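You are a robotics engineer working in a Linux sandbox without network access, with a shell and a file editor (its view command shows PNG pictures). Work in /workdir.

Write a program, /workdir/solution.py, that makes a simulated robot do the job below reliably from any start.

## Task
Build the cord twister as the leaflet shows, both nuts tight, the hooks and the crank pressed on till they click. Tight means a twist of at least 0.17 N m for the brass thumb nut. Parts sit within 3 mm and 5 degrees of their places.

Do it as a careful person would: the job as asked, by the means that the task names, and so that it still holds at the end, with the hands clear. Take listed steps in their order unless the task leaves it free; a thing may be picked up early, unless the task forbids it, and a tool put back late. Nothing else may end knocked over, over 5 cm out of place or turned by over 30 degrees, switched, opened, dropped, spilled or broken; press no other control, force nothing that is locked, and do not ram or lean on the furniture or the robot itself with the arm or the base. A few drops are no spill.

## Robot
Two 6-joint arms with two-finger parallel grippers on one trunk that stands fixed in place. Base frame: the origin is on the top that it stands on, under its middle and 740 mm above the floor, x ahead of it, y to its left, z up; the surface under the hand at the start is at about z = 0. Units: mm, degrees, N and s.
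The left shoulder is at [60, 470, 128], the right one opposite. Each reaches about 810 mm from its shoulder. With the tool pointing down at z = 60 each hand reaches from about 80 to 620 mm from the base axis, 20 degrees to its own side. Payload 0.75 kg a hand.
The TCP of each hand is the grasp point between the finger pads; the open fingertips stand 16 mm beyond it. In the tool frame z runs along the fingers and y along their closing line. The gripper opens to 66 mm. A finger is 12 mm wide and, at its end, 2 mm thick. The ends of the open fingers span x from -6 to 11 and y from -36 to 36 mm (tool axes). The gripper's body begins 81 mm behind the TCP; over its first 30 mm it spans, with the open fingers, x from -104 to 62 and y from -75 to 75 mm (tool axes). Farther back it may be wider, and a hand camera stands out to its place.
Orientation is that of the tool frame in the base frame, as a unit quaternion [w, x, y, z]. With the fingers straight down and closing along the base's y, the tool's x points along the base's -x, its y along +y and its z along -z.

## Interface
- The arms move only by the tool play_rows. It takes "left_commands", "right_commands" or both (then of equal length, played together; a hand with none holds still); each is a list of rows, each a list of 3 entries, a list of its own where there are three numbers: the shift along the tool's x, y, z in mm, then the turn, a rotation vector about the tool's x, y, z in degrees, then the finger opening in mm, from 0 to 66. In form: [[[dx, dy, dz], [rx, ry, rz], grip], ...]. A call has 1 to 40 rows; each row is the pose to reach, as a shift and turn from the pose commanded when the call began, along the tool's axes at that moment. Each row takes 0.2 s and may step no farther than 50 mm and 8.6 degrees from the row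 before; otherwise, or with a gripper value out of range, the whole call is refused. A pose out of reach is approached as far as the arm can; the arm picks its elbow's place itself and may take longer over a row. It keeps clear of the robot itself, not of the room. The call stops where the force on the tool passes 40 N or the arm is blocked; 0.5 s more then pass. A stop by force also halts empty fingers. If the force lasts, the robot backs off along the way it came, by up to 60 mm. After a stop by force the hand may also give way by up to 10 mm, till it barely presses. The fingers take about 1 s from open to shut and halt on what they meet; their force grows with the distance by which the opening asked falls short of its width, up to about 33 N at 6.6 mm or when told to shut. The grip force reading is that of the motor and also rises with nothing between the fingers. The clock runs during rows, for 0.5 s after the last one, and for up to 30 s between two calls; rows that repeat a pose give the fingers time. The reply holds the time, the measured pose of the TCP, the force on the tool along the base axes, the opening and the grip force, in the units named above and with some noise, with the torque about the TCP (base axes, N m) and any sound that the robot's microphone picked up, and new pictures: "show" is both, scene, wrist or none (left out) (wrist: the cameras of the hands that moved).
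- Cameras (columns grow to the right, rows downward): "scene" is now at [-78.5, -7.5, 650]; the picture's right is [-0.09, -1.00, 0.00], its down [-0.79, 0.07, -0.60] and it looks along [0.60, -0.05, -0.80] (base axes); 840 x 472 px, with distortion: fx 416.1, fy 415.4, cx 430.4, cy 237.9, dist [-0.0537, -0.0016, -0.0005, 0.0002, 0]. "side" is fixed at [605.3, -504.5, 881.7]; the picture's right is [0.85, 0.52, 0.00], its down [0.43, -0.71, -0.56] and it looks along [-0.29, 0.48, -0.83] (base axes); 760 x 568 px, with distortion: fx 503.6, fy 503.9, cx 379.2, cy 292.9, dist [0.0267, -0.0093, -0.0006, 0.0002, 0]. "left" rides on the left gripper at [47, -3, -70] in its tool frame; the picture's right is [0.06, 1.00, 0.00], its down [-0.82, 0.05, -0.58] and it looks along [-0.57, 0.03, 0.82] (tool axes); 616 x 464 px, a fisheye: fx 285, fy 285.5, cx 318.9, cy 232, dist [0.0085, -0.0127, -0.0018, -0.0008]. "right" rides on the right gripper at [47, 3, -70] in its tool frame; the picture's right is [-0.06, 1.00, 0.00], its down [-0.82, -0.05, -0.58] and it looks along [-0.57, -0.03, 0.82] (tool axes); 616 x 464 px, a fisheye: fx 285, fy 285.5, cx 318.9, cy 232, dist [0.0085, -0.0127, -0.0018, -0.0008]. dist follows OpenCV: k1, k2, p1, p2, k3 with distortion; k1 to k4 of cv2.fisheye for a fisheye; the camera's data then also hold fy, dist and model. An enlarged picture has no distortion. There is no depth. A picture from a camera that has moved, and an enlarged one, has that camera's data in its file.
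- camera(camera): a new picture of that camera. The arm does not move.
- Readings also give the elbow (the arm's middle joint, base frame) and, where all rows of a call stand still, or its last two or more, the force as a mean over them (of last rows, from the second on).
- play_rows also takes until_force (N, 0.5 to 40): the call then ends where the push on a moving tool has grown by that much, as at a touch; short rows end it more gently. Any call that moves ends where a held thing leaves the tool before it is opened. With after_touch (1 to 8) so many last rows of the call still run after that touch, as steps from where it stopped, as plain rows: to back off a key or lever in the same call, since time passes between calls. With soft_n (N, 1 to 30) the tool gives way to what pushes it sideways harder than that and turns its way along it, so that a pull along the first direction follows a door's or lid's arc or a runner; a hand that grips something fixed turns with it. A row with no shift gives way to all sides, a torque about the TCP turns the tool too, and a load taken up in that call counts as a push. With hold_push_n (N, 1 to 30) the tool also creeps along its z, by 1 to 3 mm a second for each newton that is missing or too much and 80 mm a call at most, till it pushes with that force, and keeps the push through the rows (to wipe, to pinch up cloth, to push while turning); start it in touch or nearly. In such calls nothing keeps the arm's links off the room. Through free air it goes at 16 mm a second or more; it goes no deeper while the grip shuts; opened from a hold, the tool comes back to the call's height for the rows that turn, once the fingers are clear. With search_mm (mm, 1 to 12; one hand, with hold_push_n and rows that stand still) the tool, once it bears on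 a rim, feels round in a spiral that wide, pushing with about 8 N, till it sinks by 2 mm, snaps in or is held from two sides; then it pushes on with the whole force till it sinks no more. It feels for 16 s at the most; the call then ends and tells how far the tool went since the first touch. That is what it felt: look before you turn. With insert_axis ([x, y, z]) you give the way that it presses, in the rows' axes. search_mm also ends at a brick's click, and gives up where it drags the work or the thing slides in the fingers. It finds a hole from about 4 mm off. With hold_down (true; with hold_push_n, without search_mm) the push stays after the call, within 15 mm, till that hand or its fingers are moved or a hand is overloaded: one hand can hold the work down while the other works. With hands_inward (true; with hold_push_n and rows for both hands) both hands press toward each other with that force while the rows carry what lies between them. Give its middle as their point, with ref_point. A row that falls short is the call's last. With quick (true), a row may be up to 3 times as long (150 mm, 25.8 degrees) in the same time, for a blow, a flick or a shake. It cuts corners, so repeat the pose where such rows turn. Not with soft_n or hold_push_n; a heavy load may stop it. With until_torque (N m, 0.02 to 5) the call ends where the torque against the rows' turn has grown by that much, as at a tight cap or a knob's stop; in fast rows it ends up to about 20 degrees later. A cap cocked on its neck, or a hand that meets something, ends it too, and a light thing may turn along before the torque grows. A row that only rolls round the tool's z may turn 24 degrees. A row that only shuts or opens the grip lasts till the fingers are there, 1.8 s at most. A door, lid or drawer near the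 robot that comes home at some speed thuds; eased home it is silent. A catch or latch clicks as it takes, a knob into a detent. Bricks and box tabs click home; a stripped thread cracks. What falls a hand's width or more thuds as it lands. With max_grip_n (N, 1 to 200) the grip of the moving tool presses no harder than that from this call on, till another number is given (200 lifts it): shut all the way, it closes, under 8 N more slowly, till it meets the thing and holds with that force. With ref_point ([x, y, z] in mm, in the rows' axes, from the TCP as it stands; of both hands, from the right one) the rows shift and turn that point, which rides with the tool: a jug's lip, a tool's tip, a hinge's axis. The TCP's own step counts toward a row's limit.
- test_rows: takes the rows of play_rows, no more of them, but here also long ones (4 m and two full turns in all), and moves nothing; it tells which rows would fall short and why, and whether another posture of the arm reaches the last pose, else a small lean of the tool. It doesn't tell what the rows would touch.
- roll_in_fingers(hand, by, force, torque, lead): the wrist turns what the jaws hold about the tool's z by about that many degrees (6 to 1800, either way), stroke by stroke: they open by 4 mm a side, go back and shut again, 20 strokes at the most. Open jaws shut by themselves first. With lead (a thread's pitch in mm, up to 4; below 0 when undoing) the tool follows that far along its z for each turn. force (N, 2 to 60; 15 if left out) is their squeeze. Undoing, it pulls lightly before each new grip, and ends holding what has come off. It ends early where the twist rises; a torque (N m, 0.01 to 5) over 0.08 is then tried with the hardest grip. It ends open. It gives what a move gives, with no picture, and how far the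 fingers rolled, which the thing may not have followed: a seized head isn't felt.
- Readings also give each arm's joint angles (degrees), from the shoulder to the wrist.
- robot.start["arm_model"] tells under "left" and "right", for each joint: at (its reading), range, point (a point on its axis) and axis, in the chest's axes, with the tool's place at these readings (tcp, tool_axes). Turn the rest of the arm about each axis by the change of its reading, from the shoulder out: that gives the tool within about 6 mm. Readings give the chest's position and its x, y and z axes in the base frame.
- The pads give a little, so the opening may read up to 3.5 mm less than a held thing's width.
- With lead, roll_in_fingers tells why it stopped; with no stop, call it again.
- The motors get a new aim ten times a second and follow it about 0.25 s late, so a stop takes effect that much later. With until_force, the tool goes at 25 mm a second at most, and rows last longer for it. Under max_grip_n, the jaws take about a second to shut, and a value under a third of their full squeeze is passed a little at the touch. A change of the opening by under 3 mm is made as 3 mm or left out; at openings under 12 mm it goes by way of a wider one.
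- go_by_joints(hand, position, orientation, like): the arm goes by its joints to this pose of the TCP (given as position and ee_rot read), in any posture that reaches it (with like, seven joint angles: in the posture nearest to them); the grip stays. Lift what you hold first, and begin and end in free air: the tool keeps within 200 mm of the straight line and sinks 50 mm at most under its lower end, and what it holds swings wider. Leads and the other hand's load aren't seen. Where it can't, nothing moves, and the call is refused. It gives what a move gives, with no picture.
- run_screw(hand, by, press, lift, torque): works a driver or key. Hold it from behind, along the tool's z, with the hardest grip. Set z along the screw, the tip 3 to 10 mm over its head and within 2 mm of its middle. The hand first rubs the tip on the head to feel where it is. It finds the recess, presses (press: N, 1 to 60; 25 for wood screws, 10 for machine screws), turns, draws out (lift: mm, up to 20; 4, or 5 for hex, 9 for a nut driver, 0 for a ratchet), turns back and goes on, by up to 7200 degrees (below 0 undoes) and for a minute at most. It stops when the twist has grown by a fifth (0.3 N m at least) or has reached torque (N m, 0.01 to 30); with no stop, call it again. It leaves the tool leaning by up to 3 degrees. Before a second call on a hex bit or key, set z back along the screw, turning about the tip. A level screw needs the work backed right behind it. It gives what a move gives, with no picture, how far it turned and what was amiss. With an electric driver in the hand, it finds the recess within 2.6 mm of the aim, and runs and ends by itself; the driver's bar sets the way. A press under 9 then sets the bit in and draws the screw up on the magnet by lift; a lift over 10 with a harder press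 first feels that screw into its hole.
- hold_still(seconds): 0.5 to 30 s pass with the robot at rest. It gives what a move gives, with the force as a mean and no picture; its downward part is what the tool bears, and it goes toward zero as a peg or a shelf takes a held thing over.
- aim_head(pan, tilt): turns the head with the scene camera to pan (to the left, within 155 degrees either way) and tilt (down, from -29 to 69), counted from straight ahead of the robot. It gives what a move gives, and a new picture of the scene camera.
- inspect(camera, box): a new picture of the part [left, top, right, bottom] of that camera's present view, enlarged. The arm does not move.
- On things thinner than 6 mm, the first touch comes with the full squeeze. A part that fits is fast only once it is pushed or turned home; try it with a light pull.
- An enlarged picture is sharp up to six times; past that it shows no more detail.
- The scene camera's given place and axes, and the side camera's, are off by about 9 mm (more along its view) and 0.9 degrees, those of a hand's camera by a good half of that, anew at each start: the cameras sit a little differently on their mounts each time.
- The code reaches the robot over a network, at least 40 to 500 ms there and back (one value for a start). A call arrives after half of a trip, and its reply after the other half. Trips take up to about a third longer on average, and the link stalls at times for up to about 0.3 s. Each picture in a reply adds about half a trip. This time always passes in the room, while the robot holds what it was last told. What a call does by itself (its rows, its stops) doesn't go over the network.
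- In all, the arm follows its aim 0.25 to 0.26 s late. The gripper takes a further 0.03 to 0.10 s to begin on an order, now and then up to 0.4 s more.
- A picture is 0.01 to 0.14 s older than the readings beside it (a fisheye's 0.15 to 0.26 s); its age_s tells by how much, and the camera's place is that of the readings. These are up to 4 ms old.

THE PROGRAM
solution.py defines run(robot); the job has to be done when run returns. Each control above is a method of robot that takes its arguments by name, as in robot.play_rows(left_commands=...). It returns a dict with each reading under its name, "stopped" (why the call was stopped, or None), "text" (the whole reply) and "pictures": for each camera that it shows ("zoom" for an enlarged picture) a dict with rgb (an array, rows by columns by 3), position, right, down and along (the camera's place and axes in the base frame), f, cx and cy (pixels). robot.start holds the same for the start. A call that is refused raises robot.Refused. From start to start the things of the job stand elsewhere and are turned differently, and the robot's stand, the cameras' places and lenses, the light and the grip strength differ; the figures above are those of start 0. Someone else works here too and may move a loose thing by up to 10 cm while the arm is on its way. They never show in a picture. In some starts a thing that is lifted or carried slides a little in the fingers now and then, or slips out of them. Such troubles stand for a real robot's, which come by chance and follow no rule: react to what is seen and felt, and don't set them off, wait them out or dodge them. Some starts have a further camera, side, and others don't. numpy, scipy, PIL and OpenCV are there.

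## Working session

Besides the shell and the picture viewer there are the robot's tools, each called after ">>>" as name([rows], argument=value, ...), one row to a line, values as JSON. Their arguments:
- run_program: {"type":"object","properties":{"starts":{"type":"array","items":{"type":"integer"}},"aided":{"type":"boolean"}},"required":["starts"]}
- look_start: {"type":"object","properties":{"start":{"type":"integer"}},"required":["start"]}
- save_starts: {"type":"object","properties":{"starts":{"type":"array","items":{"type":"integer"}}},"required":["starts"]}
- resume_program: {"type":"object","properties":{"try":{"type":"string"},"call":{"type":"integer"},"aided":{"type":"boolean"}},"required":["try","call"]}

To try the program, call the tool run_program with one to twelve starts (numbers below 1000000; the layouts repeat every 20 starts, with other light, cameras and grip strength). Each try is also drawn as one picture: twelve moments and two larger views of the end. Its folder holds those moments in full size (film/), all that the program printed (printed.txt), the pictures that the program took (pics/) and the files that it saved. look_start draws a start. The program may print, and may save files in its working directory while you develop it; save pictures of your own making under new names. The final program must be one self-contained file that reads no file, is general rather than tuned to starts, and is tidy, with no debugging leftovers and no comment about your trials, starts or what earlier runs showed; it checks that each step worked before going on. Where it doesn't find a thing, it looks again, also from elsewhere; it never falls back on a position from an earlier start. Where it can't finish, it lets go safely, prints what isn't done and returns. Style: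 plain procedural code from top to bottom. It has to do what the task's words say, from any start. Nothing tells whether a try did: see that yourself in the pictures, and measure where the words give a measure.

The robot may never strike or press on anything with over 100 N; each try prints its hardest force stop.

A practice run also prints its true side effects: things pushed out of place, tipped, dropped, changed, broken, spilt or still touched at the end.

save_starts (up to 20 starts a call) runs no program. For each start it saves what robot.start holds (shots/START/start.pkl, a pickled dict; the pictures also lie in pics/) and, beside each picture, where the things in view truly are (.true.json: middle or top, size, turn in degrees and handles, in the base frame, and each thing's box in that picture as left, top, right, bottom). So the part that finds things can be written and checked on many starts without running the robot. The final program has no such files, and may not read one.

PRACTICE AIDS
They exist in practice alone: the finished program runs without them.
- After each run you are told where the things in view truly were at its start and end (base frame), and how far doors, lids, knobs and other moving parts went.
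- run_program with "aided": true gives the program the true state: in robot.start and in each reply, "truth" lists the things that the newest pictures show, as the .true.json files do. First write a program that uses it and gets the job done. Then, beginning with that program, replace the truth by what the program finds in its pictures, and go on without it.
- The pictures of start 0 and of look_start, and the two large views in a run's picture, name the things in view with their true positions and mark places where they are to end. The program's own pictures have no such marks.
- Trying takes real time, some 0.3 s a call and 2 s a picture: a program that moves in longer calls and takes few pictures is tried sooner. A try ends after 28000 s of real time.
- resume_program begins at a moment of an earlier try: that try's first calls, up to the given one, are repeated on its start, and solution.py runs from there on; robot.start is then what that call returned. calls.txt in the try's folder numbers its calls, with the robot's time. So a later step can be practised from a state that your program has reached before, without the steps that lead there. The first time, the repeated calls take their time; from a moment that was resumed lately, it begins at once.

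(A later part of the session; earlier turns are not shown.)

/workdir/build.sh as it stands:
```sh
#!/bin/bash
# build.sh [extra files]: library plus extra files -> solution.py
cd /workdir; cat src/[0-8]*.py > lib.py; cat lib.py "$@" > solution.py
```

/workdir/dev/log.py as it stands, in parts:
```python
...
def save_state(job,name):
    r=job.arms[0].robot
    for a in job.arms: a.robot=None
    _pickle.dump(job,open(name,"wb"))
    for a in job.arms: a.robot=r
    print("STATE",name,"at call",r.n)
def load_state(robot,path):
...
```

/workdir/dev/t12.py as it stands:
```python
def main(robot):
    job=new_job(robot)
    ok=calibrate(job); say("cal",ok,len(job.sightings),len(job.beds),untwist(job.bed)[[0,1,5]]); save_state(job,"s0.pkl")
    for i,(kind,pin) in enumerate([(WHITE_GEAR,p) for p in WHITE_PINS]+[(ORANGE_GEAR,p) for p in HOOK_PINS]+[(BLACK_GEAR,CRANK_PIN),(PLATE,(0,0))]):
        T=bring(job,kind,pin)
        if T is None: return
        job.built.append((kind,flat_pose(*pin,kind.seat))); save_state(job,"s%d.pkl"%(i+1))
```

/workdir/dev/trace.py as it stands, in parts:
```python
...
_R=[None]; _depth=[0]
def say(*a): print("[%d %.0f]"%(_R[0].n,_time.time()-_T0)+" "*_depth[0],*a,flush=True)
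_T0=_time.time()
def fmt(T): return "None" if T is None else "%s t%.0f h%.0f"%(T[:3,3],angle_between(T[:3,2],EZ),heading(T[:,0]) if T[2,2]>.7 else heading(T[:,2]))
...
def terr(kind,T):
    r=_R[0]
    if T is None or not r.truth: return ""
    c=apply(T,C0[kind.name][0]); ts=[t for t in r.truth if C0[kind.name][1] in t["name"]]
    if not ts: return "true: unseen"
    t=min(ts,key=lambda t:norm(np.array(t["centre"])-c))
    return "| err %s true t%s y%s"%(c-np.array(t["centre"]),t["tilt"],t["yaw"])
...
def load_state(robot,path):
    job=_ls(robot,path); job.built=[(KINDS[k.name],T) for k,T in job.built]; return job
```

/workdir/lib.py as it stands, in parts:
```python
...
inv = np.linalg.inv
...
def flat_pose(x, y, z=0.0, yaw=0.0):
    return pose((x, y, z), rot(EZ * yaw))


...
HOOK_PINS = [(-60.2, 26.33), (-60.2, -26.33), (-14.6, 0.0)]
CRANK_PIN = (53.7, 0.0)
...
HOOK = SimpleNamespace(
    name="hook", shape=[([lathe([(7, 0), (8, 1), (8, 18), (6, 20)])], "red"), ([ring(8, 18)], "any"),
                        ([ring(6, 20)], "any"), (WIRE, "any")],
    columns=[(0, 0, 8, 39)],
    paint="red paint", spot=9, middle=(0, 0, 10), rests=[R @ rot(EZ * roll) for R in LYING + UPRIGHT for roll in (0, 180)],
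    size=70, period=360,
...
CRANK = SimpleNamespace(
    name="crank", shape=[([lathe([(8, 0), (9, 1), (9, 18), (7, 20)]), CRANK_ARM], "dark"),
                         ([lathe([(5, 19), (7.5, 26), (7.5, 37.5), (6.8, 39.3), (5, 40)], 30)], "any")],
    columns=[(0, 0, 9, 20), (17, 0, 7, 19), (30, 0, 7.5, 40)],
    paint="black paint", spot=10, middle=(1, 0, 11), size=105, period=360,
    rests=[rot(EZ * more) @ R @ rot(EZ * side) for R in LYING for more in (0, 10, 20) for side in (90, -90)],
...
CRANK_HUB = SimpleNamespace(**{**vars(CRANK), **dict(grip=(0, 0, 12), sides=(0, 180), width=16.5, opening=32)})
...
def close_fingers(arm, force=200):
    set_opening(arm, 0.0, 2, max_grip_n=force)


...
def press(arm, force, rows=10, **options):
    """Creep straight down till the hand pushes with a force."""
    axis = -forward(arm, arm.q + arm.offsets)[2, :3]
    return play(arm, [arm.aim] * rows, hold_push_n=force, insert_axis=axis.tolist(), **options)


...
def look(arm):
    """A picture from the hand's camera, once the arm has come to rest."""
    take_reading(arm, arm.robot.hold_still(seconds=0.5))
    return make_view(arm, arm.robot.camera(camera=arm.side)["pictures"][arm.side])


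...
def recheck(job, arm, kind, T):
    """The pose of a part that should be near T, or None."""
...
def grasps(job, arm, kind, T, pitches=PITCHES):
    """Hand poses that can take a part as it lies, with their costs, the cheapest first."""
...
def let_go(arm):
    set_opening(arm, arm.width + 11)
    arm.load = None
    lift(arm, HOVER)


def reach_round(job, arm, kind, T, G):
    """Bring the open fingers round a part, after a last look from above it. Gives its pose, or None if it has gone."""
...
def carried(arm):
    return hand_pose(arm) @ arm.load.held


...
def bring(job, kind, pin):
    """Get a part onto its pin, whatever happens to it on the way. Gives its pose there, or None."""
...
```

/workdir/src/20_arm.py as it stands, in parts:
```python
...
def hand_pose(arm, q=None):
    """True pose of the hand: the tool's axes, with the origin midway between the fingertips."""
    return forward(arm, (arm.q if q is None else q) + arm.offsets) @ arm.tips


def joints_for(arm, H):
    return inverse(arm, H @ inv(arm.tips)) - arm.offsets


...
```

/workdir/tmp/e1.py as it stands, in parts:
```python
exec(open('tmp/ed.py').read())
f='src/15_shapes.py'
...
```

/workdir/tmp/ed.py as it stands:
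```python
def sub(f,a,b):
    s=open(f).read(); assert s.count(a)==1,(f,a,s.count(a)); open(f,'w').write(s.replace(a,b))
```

>>> run_program(starts=[0,3], aided=true)

```text
start 0: the program ran to its end; ended at 772 s after 416 calls; force stops 0; side effects: none; picture: runs/023_start0/film.png
truly, at the start (base frame, mm): cord twister bed middle [339.0, -14.0, 26.0], turned -25.0 degrees; plain white gear middle [384.0, 183.0, 12.0], turned -176.0 degrees; plain white gear middle [309.0, 225.0, 12.0], turned 8.0 degrees; orange hook gear middle [427.0, 367.0, 23.0], turned -110.0 degrees; orange hook gear middle [442.0, 144.0, 20.0], turned -16.0 degrees; orange hook gear middle [413.0, 285.0, 23.0], turned -134.0 degrees; large black gear middle [304.0, 360.0, 23.0], turned 26.0 degrees; cover plate middle [333.0, -371.0, 17.0], turned -5.0 degrees; brass thumb nut middle [410.0, -314.0, 13.0], turned 80.0 degrees; brass thumb nut middle [330.0, -268.0, 13.0], turned -156.0 degrees; red hook middle [306.0, -214.0, 14.0], turned -167.0 degrees; red hook middle [415.0, -196.0, 14.0], turned 34.0 degrees; red hook middle [381.0, -264.0, 14.0], turned 108.0 degrees; black crank middle [229.0, -248.0, 14.0], turned 91.0 degrees; parts board middle [339.0, -302.0, 10.0], turned -95.0 degrees; leaflet middle [617.0, -117.0, 133.0], turned -87.0 degrees
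truly, at the end (base frame, mm): cord twister bed middle [339.0, -14.0, 26.0], turned -25.0 degrees; plain white gear middle [353.0, -21.0, 24.0], turned 168.0 degrees; plain white gear middle [298.0, 5.0, 24.0], turned 20.0 degrees; orange hook gear middle [295.0, 36.0, 35.0], turned -145.0 degrees; orange hook gear middle [273.0, -12.0, 35.0], turned 4.0 degrees; orange hook gear middle [325.0, -8.0, 35.0], turned -177.0 degrees; large black gear middle [388.0, -37.0, 35.0], turned -7.0 degrees; cover plate middle [343.0, -15.0, 34.0], turned -25.0 degrees; brass thumb nut middle [410.0, -314.0, 13.0], turned 80.0 degrees; brass thumb nut middle [330.0, -268.0, 13.0], turned -156.0 degrees; red hook middle [306.0, -214.0, 14.0], turned -167.0 degrees; red hook middle [415.0, -196.0, 14.0], turned 34.0 degrees; red hook middle [381.0, -264.0, 14.0], turned 108.0 degrees; black crank middle [229.0, -248.0, 14.0], turned 91.0 degrees; yellow t-shirt middle [362.0, 591.0, 32.0], its own corners (two of the hem, then the upper outer ends) [[441.0, 596.0, 1.0], [369.0, 587.0, 1.0], [312.0, 689.0, 1.0], [417.0, 514.0, 1.0]], the middle of its top edge [278.0, 614.0, 5.0], 20% lying open; parts board middle [361.0, 279.0, 7.0], turned -91.0 degrees
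{'bed': 0.99}
[348 570]   load s0.82 n168 [-2.1  0.3 -5.8] turn [ 0.1 -0.6 -0.1] [391.7 -41.   40.3] t1 h-26 | err [ 3.5 -2.6  1.3] true t1 y-6.0
[348 570]   bed s0.99 n205 [-0.1  0.1  0.4 -0.1 -0.1  0. ] {'bed': 0.99}
[351 575]   lower True off 1.9
[352 580]   press 6 [392.2 -40.8  28.1] t2 h-26 F[  6.8 -10.4   9.6] 
[357 587]   load s0.84 n156 [-2.1  0.4 -5.6] turn [-0.1  4.1 -0.3] [389.8 -39.1  57.4] t4 h-25 | err [ 3.6 -2.9  1.3] true t4 y-5.0
[357 587]   bed s0.99 n184 [ 0.3 -0.3  0.4 -0.  -0.1 -0.1] {'bed': 0.99}
[364 607]   load s0.79 n144 [-2.1  0.4 -5.6] turn [0.1 0.2 0. ] [391.8 -41.1  38. ] t1 h-26 | err [ 3.7 -2.   1. ] true t0 y-5.0
[364 607]   bed s1.00 n203 [-0.7  0.5  0.3 -0.1 -0.   0.1] {'bed': 1.0}
[369 618]   load s0.78 n147 [-1.9  0.4 -5.8] turn [ 0.2 -0.9 -0. ] [390.8 -40.3  41.3] t2 h-26 | err [ 3.6 -1.7  1.3] true t1 y-5.0
[369 618]   bed s0.99 n201 [-0.3 -0.1  0.2 -0.  -0.   0. ] {'bed': 0.99}
[373 624]   lower True off -1.2
[374 629]   press 6 [391.6 -39.6  19.7] t2 h-26 F[ 4.8 -7.1  8.8] 
[374 629]  put_on True
[379 638]  bed s0.97 n208 [ 0.9 -0.3  0.6 -0.1 -0.1  0. ] {'bed': 0.99, 'steel': 0.67}
[380 640]  fit_part black gear s0.86 n305 [391.3 -39.6  19. ] t0 h-27 | err [ 3.3 -2.6  1. ] true t0 y-7.0
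[380 640] bring ==== black gear [54.3  0.4 19. ] t0 h-1
STATE s6.pkl at call 380
[388 652]   fit_part cover plate s0.98 n257 [ 328.9 -373.9   16.1] t1 h-5 | err [-0.1 -3.3  2.1] true t0 y-5.0
[388 652]  find cover plate [ 328.9 -373.9   16.1] t1 h-5
[388 652]  plan_move 1.9 right yaw175 pitch-0 q[ 20.   1. 131.  -1.  48.  25.]
[397 666]   reach_round s0.97 n446 moved [ 0.2  0.3 -1.3] grip-in-hand [-1.2  0.1 -5.5] F[-2.1  0.  -1.9]
[399 670]  pick True w35.6
[403 677]   load s0.90 n503 [-1.1  0.1 -5.4] turn [-0.2  0.2 -0. ] [343.9 -18.1  80.7] t0 h-25 | err [ 3.5 -2.7  1.7] true t0 y-25.0
[403 677]   bed s0.96 n96 [ 0.4 -0.2  0.4 -0.1 -0.  -0.1] {'bed': 0.96}
[407 691]   load s0.94 n528 [-1.5  0.1 -5.2] turn [-0.2  0.3  0. ] [342.2 -16.2  57.1] t1 h-26 | err [ 3.8 -3.   1.1] true t0 y-25.0
[407 691]   bed s0.91 n112 [-0.2  0.2  0.1 -0.   0.   0. ] {'bed': 0.91}
[410 694]   lower True off 0.3
[411 700]   press 6 [343.4 -15.8  32.8] t1 h-26 F[0.5 0.4 3.8] 
[411 700]  put_on True
[416 707]  bed s0.96 n230 [ 0.2 -0.5  0.1  0.1  0.2  0. ] {'bed': 0.96}
[416 708]  fit_part cover plate s0.93 n242 [343.2 -16.9  32.2] t2 h-26 | err [ 3.8 -3.7  1.2] true t0 y-25.0
[416 708] bring ==== cover plate [ 0.7  0.6 32.2] t2 h0
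STATE s7.pkl at call 416

start 3: the program ran to its end; ended at 733 s after 417 calls; force stops 0; side effects: none; picture: runs/023_start3/film.png
truly, at the start (base frame, mm): cord twister bed middle [280.0, 12.0, 26.0], turned -30.0 degrees; plain white gear middle [470.0, 403.0, 6.0], turned -123.0 degrees; plain white gear middle [427.0, 244.0, 12.0], turned -164.0 degrees; orange hook gear middle [347.0, 274.0, 23.0], turned 45.0 degrees; orange hook gear middle [378.0, 178.0, 23.0], turned -148.0 degrees; orange hook gear middle [256.0, 212.0, 23.0], turned -139.0 degrees; large black gear middle [370.0, 367.0, 23.0], turned 70.0 degrees; cover plate middle [315.0, -385.0, 17.0], turned 0.0 degrees; brass thumb nut middle [369.0, -186.0, 10.0], turned -7.0 degrees; brass thumb nut middle [303.0, -284.0, 13.0], turned 130.0 degrees; red hook middle [413.0, -294.0, 14.0], turned -26.0 degrees; red hook middle [271.0, -205.0, 14.0], turned -157.0 degrees; red hook middle [432.0, -203.0, 14.0], turned 105.0 degrees; black crank middle [107.0, -190.0, 8.0], turned -90.0 degrees; parts board middle [316.0, 267.0, 7.0], turned -90.0 degrees; leaflet middle [578.0, -54.0, 133.0], turned -89.0 degrees
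truly, at the end (base frame, mm): cord twister bed middle [280.0, 12.0, 26.0], turned -30.0 degrees; plain white gear middle [294.0, 3.0, 24.0], turned 165.0 degrees; plain white gear middle [241.0, 34.0, 24.0], turned -105.0 degrees; orange hook gear middle [215.0, 19.0, 35.0], turned -59.0 degrees; orange hook gear middle [241.0, 64.0, 35.0], turned -179.0 degrees; orange hook gear middle [267.0, 19.0, 35.0], turned -151.0 degrees; large black gear middle [327.0, -15.0, 35.0], turned 29.0 degrees; cover plate middle [283.0, 11.0, 34.0], turned -30.0 degrees; brass thumb nut middle [369.0, -186.0, 10.0], turned -7.0 degrees; brass thumb nut middle [303.0, -284.0, 13.0], turned 130.0 degrees; red hook middle [413.0, -294.0, 14.0], turned -26.0 degrees; red hook middle [271.0, -205.0, 14.0], turned -157.0 degrees; red hook middle [432.0, -203.0, 14.0], turned 105.0 degrees; black crank middle [107.0, -190.0, 8.0], turned -90.0 degrees; yellow t-shirt middle [312.0, 591.0, 32.0], its own corners (two of the hem, then the upper outer ends) [[391.0, 595.0, 1.0], [319.0, 587.0, 1.0], [262.0, 689.0, 1.0], [367.0, 514.0, 1.0]], the middle of its top edge [228.0, 614.0, 5.0], 20% lying open; parts board middle [316.0, 267.0, 7.0], turned -90.0 degrees
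orange gear s0.88 n358 [277.   17.8  19.5] t0 h-0 | err [ 9.9 -1.3  1.5] true t0 y-151.0
[338 546] bring ==== orange gear [-13.7  -0.1  19.5] t0 h29
STATE s5.pkl at call 338
[345 554]   fit_part black gear s0.87 n390 [375.3 366.    8.9] t0 h11 | err [ 5.2 -1.   2.9] true t0 y70.0
[345 554]  find black gear [375.3 366.    8.9] t0 h11
[345 555]  plan_move 0.3 left yaw166 pitch-0 q[ 20.   8. 120.  -5.  54.   3.]
[357 570]   reach_round s0.89 n393 moved [0.4 0.1 0.2] grip-in-hand [-0.8 -0.3 -6.7] F[ 2.6 -1.7 -0.9]
[359 572]  pick True w6.5
[364 580]   load s0.84 n232 [-0.2  0.5 -7. ] turn [-0.3 -2.   0.3] [340.8 -14.5  60.7] t2 h-30 | err [10.2 -1.2  2.7] true t1 y30.0
[364 580]   bed s1.00 n172 [ 1.3 -0.3  1.2 -0.  -0.1 -0.2] {'bed': 1.0}
[372 598]   load s0.78 n216 [-0.4  0.5 -6.9] turn [0.2 0.5 0.5] [337.3 -17.2  37.7] t0 h-30 | err [10.3 -1.1  1.7] true t1 y30.0
[372 598]   bed s1.00 n179 [-0.1 -0.   1.1 -0.  -0.1 -0. ] {'bed': 1.0}
[375 604]   lower True off -2.5
[376 610]   press 6 [336.7 -16.7  20.1] t0 h-30 F[  6.1 -11.8   9.7] 
[376 610]  put_on True
[381 619]  bed s0.99 n183 [-0.2 -0.   0.9  0.1 -0.1  0. ] {'bed': 0.99}
[382 620]  fit_part black gear s0.79 n359 [336.7 -16.1  19.8] t0 h-51 | err [ 9.6 -1.2  1.8] true t0 y29.0
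[382 620] bring ==== black gear [54.   0.4 19.8] t0 h-21
STATE s6.pkl at call 382
[390 632]   fit_part cover plate s0.97 n246 [ 317.9 -385.7   13.7] t0 h0 | err [ 6.9 -0.7 -0.2] true t0 y0.0
[390 632]  find cover plate [ 317.9 -385.7   13.7] t0 h0
[390 632]  plan_move 1.8 right yaw180 pitch-0 q[ 18.  -1. 134.   0.  49.  20.]
[398 643]   reach_round s0.93 n421 moved [-0.1  0.2  0.3] grip-in-hand [ 0.5 -0.8 -4.4] F[ 2.4  1.3 -0.9]
[400 647]  pick True w35.4
[404 654]   load s0.89 n480 [ 0.4  0.1 -4.3] turn [0.1 0.2 0. ] [290.3   6.7  79.4] t1 h-30 | err [ 8.7 -0.3  0.4] true t1 y-30.0
[404 654]   bed s0.95 n107 [-1.  -0.   0.1 -0.  -0.   0. ] {'bed': 0.95}
[408 665]   load s0.89 n476 [ 0.4  0.1 -4.3] turn [0.2 0.  0. ] [288.5  11.7  57.2] t0 h-30 | err [ 9.  -0.3  0.3] true t1 y-30.0
[408 665]   bed s0.91 n118 [-0.4 -0.   0.1 -0.  -0.   0. ] {'bed': 0.91}
[411 671]   lower True off 0.4
[412 679]   press 6 [288.7  12.   34.1] t0 h-30 F[-1.1 -1.7  4. ] 
[412 679]  put_on True
[417 687]  bed s0.97 n229 [ 0.9 -0.2  0.2  0.2  0.1  0.1] {'bed': 0.97}
[417 688]  fit_part cover plate s0.87 n229 [289.2  11.3  32.2] t1 h-29 | err [ 9.7 -1.7  1.2] true t0 y-30.0
[417 688] bring ==== cover plate [-0.3  0.8 32.2] t1 h0
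STATE s7.pkl at call 417
```

```bash
cd /workdir && cut -c1-190 runs/023_start0/printed.txt | grep -v "  bed s" | head -90
```

```text
[71 111] cal True 18 1 [342.3 -16.7 -25.6]
STATE s0.pkl at call 71
[79 120]   fit_part white gear s0.98 n241 [314.6 223.3   7.8] t0 h8 | err [ 5.6 -1.8  1.8] true t0 y8.0
[79 120]  find white gear [314.6 223.3   7.8] t0 h8
[79 120]  plan_move 1.7 left yaw143 pitch-0 q[ 44.  12. 115.  -0.  55.   6.]
[88 131]   reach_round s0.89 n237 moved [-0.1  0.3 -0. ] grip-in-hand [-0.2  0.1 -3.1] F[ 3.7 -4.2 -1.9]
[90 137]  pick True w32.2
[94 143]   load s0.69 n154 [ 0.1  0.3 -3.2] turn [ 0.3 -0.   0. ] [303.1   2.9  64.7] t1 h19 | err [ 3.  -1.   1.7] true t1 y20.0
[101 159]   load s0.76 n169 [ 0.1  0.3 -3.2] turn [0.  0.  0.1] [302.8   1.5  39.2] t1 h19 | err [ 2.7 -1.4  1.2] true t1 y20.0
[105 165]   lower True off -4.1
[106 167]   press 6 [301.5   3.5  19.8] t0 h19 F[-0.9  0.8  8.7] 
[106 167]  put_on True
[112 174]  fit_part white gear s0.96 n235 [302.1   3.4  19.6] t0 h19 | err [ 4.1 -1.7  1.6] true t0 y20.0
[112 174] bring ==== white gear [-45.    0.2  19.6] t0 h45
STATE s1.pkl at call 112
[119 183]   fit_part white gear s0.98 n247 [389.3 180.6   7.8] t0 h34 | err [ 5.3 -2.4  1.8] true t0 y-176.0
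[119 183]  find white gear [389.3 180.6   7.8] t0 h34
[119 183]  plan_move 1.1 left yaw139 pitch-0 q[41. 26. 94. -0. 63. -1.]
[129 195]   reach_round s0.89 n235 moved [-0.2  0.3  0.1] grip-in-hand [-0.2 -0.6 -2.8] F[-2.6  3.3 -1.2]
[131 198]  pick True w32.2
[135 205]   load s0.79 n177 [-1.6  0.6 -0.7] turn [ 0.2 -0.6 -0.2] [361.1 -24.5  60.9] t1 h20 | err [ 5.1 -3.4 -0.1] true t1 y170.0
[144 231]   load s0.75 n173 [-1.6  0.6 -0.8] turn [ 0.1 -0.1  0. ] [357.8 -25.2  42. ] t1 h19 | err [ 4.7 -3.1 -0. ] true t1 y170.0
[148 236]   lower False off 4.8
[149 239]   press 6 [358.  -24.8  27.4] t0 h19 F[ 5.  -7.2  6.6] 
[154 244]   load s0.75 n175 [-1.6  0.6 -0.8] turn [-0.  0. -0.] [355.6 -24.6  52.4] t0 h19 | err [ 4.6 -3.6 -0.6] true t1 y170.0
[165 274]   load s0.75 n174 [-1.6  0.6 -0.8] turn [ 0.  -0.1 -0. ] [357.7 -25.6  42.5] t1 h19 | err [ 4.7 -3.5 -0.5] true t1 y170.0
[168 278]   lower True off 1.0
[169 281]   press 6 [357.8 -24.2  17.6] t1 h19 F[  7.7 -12.8   8.9] 
[169 281]  put_on True
[175 288]  fit_part white gear s0.94 n242 [357.1 -23.6  19.9] t0 h20 | err [ 4.1 -2.7  1.9] true t0 y170.0
[175 288] bring ==== white gear [15.9  0.3 19.9] t0 h45
STATE s2.pkl at call 175
[183 296]   fit_part orange gear s0.98 n408 [433.  363.9   7.7] t0 h10 | err [ 6.  -3.   1.7] true t0 y-110.0
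[183 296]  find orange gear [433.  363.9   7.7] t0 h10
[183 297]  plan_move 0.2 left yaw153 pitch-0 q[ 15.  16. 107.  -0.  60. -12.]
[195 313]   reach_round s0.94 n391 moved [ 0.2  0.2 -0.5] grip-in-hand [ 0.3 -0.2 -6.2] F[ 1.1 -0.7 -4.6]
[197 318]  pick True w6.4
[201 324]   load s0.95 n199 [ 0.8  0.2 -6.6] turn [-0.9 -1.8 -0.4] [304.1  31.7  63.9] t3 h-25 | err [ 3.3 -0.9  1.9] true t1 y-145.0
[207 337]   load s0.95 n199 [ 0.9  0.2 -6.8] turn [ 0.1  0.1 -0.2] [300.3  32.5  36.5] t1 h-25 | err [ 4.2 -1.3  1.5] true t1 y-145.0
[210 341]   lower True off 1.1
[211 346]   press 6 [299.7  33.5  19.7] t1 h-25 F[-3.3  5.9  9. ] 
[211 346]  put_on True
[217 353]  fit_part orange gear s0.97 n335 [299.7  34.   19.1] t0 h-25 | err [ 4.6 -1.9  1.1] true t0 y-145.0
[217 353] bring ==== orange gear [-60.3  26.5  19.1] t0 h1
STATE s3.pkl at call 217
[224 362]   fit_part orange gear s0.91 n334 [447.5 144.5   5.5] t12 h43 | err [ 5.1 -3.   2.1] true t14 y-16.0
[224 362]  find orange gear [447.5 144.5   5.5] t12 h43
[224 362]  plan_move 2.7 left yaw83 pitch-10 q[ 44.  42.  64.  -8.  83. -53.]
[235 378]    lower False off 2.7
[235 378]   reach_round s0.91 n362 moved [ 0.8 -0.4 -0.4] grip-in-hand [-0.3  0.3 -1.8] F[-2.7  2.8 -2.8]
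[237 381]  pick True w6.4
[241 387]   load s0.89 n193 [ 0.3  0.3 -2.5] turn [ 0.1 -0.6  0.6] [282.  -13.   71.8] t2 h64 | err [ 3.6 -0.7  1.8] true t1 y4.0
[247 400]   load s0.85 n178 [ 0.1  0.4 -2.4] turn [0.1 0.4 0.3] [278.7 -16.7  45.3] t2 h64 | err [ 3.4 -1.3  1.3] true t1 y4.0
[250 405]   lower True off -3.2
[251 410]   press 6 [277.2 -13.7  19.7] t0 h64 F[-0.4 -1.   8.2] 
[251 410]  put_on True
[257 416]  fit_part orange gear s0.96 n328 [276.9 -13.5  19.1] t0 h63 | err [ 3.9 -1.5  1.1] true t0 y4.0
[257 416] bring ==== orange gear [-60.3 -25.9  19.1] t0 h89
STATE s4.pkl at call 257
[275 437]   fit_part orange gear s0.99 n404 [414.7 353.4   7.5] t0 h15 | err [ 6.6 -2.6  1.5] true t0 y-135.0
[275 437]  find orange gear [414.7 353.4   7.5] t0 h15
[275 438]  plan_move 0.3 left yaw173 pitch-0 q[ 18.  14. 110.  -0.  59.   9.]
[285 451]   reach_round s0.96 n410 moved [ 0.1 -0.1 -0. ] grip-in-hand [ 0.1  0.7 -4.4] F[ 1.  -0.8 -3. ]
[287 454]  pick True w6.4
[292 461]   load s0.89 n190 [ 0.6  0.2 -4.6] turn [-0.7 -1.7  0.3] [334.6  -8.1  61.7] t3 h-25 | err [ 3.9 -2.   1.7] true t1 y-175.0
[297 473]   load s0.90 n193 [ 0.7  0.3 -4.7] turn [ 0.3 -0.4  0.5] [330.9 -11.5  39.3] t1 h-26 | err [ 3.8 -1.2  1.3] true t1 y-176.0
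[306 492]   load s0.90 n192 [ 0.7  0.2 -4.8] turn [-0.1 -0.1  0.7] [329.7 -11.1  39. ] t1 h-26 | err [ 3.5 -1.8  2. ] true t1 y-176.0
[310 499]   lower True off 2.4
[311 505]   press 6 [330.3 -10.5  20.3] t1 h-26 F[ 4.6 -6.5  9.2] 
[311 505]  put_on True
[317 513]  fit_part orange gear s0.89 n381 [329.4 -10.   19. ] t0 h-28 | err [ 4.3 -2.   1. ] true t0 y-178.0
[317 513] bring ==== orange gear [-14.9   0.2  19. ] t0 h-3
STATE s5.pkl at call 317
[324 521]   fit_part black gear s0.87 n401 [311.  358.    6.8] t0 h6 | err [ 7.  -2.   0.8] true t0 y26.0
[324 521]  find black gear [311.  358.    6.8] t0 h6
[324 522]  plan_move 1.5 left yaw161 pitch10 q[ 24.  -8. 139.  -2.  41.   6.]
[334 534]   reach_round s0.74 n311 moved [-0.4  0.4 -0.3] grip-in-hand [-2.2 -0.7 -5. ] F[ 2.3 -1.2 -2.6]
[336 537]  pick True w6.4
[341 546]   load s0.86 n172 [-2.1  0.3 -5.6] turn [-0.2 -1.1 -0.1] [393.  -38.   59.8] t1 h-25 | err [ 3.8 -1.9  1.8] true t0 y-5.0
[348 570]   load s0.82 n168 [-2.1  0.3 -5.8] turn [ 0.1 -0.6 -0.1] [391.7 -41.   40.3] t1 h-26 | err [ 3.5 -2.6  1.3] true t1 y-6.0
[351 575]   lower True off 1.9
[352 580]   press 6 [392.2 -40.8  28.1] t2 h-26 F[  6.8 -10.4   9.6] 
[357 587]   load s0.84 n156 [-2.1  0.4 -5.6] turn [-0.1  4.1 -0.3] [389.8 -39.1  57.4] t4 h-25 | err [ 3.6 -2.9  1.3] true t4 y-5.0
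[364 607]   load s0.79 n144 [-2.1  0.4 -5.6] turn [0.1 0.2 0. ] [391.8 -41.1  38. ] t1 h-26 | err [ 3.7 -2.   1. ] true t0 y-5.0
[369 618]   load s0.78 n147 [-1.9  0.4 -5.8] turn [ 0.2 -0.9 -0. ] [390.8 -40.3  41.3] t2 h-26 | err [ 3.6 -1.7  1.3] true t1 y-5.0
[373 624]   lower True off -1.2
[374 629]   press 6 [391.6 -39.6  19.7] t2 h-26 F[ 4.8 -7.1  8.8] 
[374 629]  put_on True
[380 640]  fit_part black gear s0.86 n305 [391.3 -39.6  19. ] t0 h-27 | err [ 3.3 -2.6  1. ] true t0 y-7.0
[380 640] bring ==== black gear [54.3  0.4 19. ] t0 h-1
```

```bash
cd /workdir
cat > tmp/e3.py <<'E'
exec(open('tmp/ed.py').read())
f='dev/trace.py'
sub(f,'''def say(*a): print("[%d %.0f]"%(_R[0].n,_time.time()-_T0)+" "*_depth[0],*a,flush=True)''','''def say(*a):
    with open("trace.txt","a") as f: print("[%d %.0f]"%(_R[0].n,_time.time()-_T0)+" "*_depth[0],*a,file=f)''')
f='dev/log.py'
sub(f,'print("STATE",name,"at call",r.n)','say("STATE",name,"at call",r.n)')
E
./py tmp/e3.py
cat > dev/t13.py <<'E'
STATE="/workdir/runs/023_start0/s7.pkl"
def press_test(job,kind,T):
    k=CRANK_HUB if kind is CRANK else kind
    cost,arm,G=min(((cost,arm,G) for arm in job.arms for cost,G in grasps(job,arm,k,T,(0,5,10,15))),key=lambda o:o[0])
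    say("press plan",cost,arm.side,joints_for(arm,G))
    T=reach_round(job,arm,k,T,G)
    close_fingers(arm); arm.load=SimpleNamespace(kind=k,held=inv(hand_pose(arm))@T); say("w",arm.width)
    for F in (6,12,18,24,30):
        press(arm,F); c="click" in arm.reply["text"]; look(arm); say(terr(kind,carried(arm)))
        if c: break
    T=carried(arm); let_go(arm); recheck(job,arm,kind,T)
def main(robot):
    job=load_state(robot,STATE)
    for i,(kind,pin) in enumerate([(HOOK,p) for p in HOOK_PINS]+[(CRANK,CRANK_PIN)]):
        T=bring(job,kind,pin)
        if T is None: return
        save_state(job,"h%d.pkl"%i)
        press_test(job,kind,T)
        job.built.append((kind,flat_pose(*pin,kind.seat)))
E
./build.sh dev/log.py dev/trace.py dev/t13.py
```

```text
(no output)
```

>>> resume_program(try="023_start0", call=416, aided=true)

```text
start 0: the program ran to its end; ended at 2124 s after 699 calls; force stops 0; side effects: none; picture: runs/024_start0/film.png
truly, at the start (base frame, mm): cord twister bed middle [339.0, -14.0, 26.0], turned -25.0 degrees; plain white gear middle [384.0, 183.0, 12.0], turned -176.0 degrees; plain white gear middle [309.0, 225.0, 12.0], turned 8.0 degrees; orange hook gear middle [427.0, 367.0, 23.0], turned -110.0 degrees; orange hook gear middle [442.0, 144.0, 20.0], turned -16.0 degrees; orange hook gear middle [413.0, 285.0, 23.0], turned -134.0 degrees; large black gear middle [304.0, 360.0, 23.0], turned 26.0 degrees; cover plate middle [333.0, -371.0, 17.0], turned -5.0 degrees; brass thumb nut middle [410.0, -314.0, 13.0], turned 80.0 degrees; brass thumb nut middle [330.0, -268.0, 13.0], turned -156.0 degrees; red hook middle [306.0, -214.0, 14.0], turned -167.0 degrees; red hook middle [415.0, -196.0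, 14.0], turned 34.0 degrees; red hook middle [381.0, -264.0, 14.0], turned 108.0 degrees; black crank middle [229.0, -248.0, 14.0], turned 91.0 degrees; parts board middle [339.0, -302.0, 10.0], turned -95.0 degrees; leaflet middle [617.0, -117.0, 133.0], turned -87.0 degrees
truly, at the end (base frame, mm): cord twister bed middle [330.0, 9.0, 26.0], turned -30.0 degrees; plain white gear middle [344.0, 1.0, 24.0], turned 166.0 degrees; plain white gear middle [291.0, 32.0, 24.0], turned 18.0 degrees; orange hook gear middle [291.0, 62.0, 35.0], turned -156.0 degrees; orange hook gear middle [265.0, 16.0, 35.0], turned 0.0 degrees; orange hook gear middle [318.0, 17.0, 35.0], turned 176.0 degrees; large black gear middle [377.0, -17.0, 35.0], turned -11.0 degrees; cover plate middle [334.0, 6.0, 34.0], turned -30.0 degrees; brass thumb nut middle [406.0, -307.0, 13.0], turned 77.0 degrees; brass thumb nut middle [329.0, -258.0, 13.0], turned -159.0 degrees; red hook middle [265.0, 16.0, 60.0], turned -100.0 degrees; red hook middle [317.0, 17.0, 60.0], turned -177.0 degrees; red hook middle [291.0, 62.0, 60.0], turned 180.0 degrees; black crank middle [382.0, -4.0, 60.0], turned 68.0 degrees; yellow t-shirt middle [362.0, 591.0, 32.0], its own corners (two of the hem, then the upper outer ends) [[441.0, 596.0, 1.0], [369.0, 587.0, 1.0], [312.0, 689.0, 1.0], [417.0, 514.0, 1.0]], the middle of its top edge [278.0, 614.0, 5.0], 20% lying open; leaflet middle [617.0, -117.0, 133.0], turned -87.0 degrees
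```

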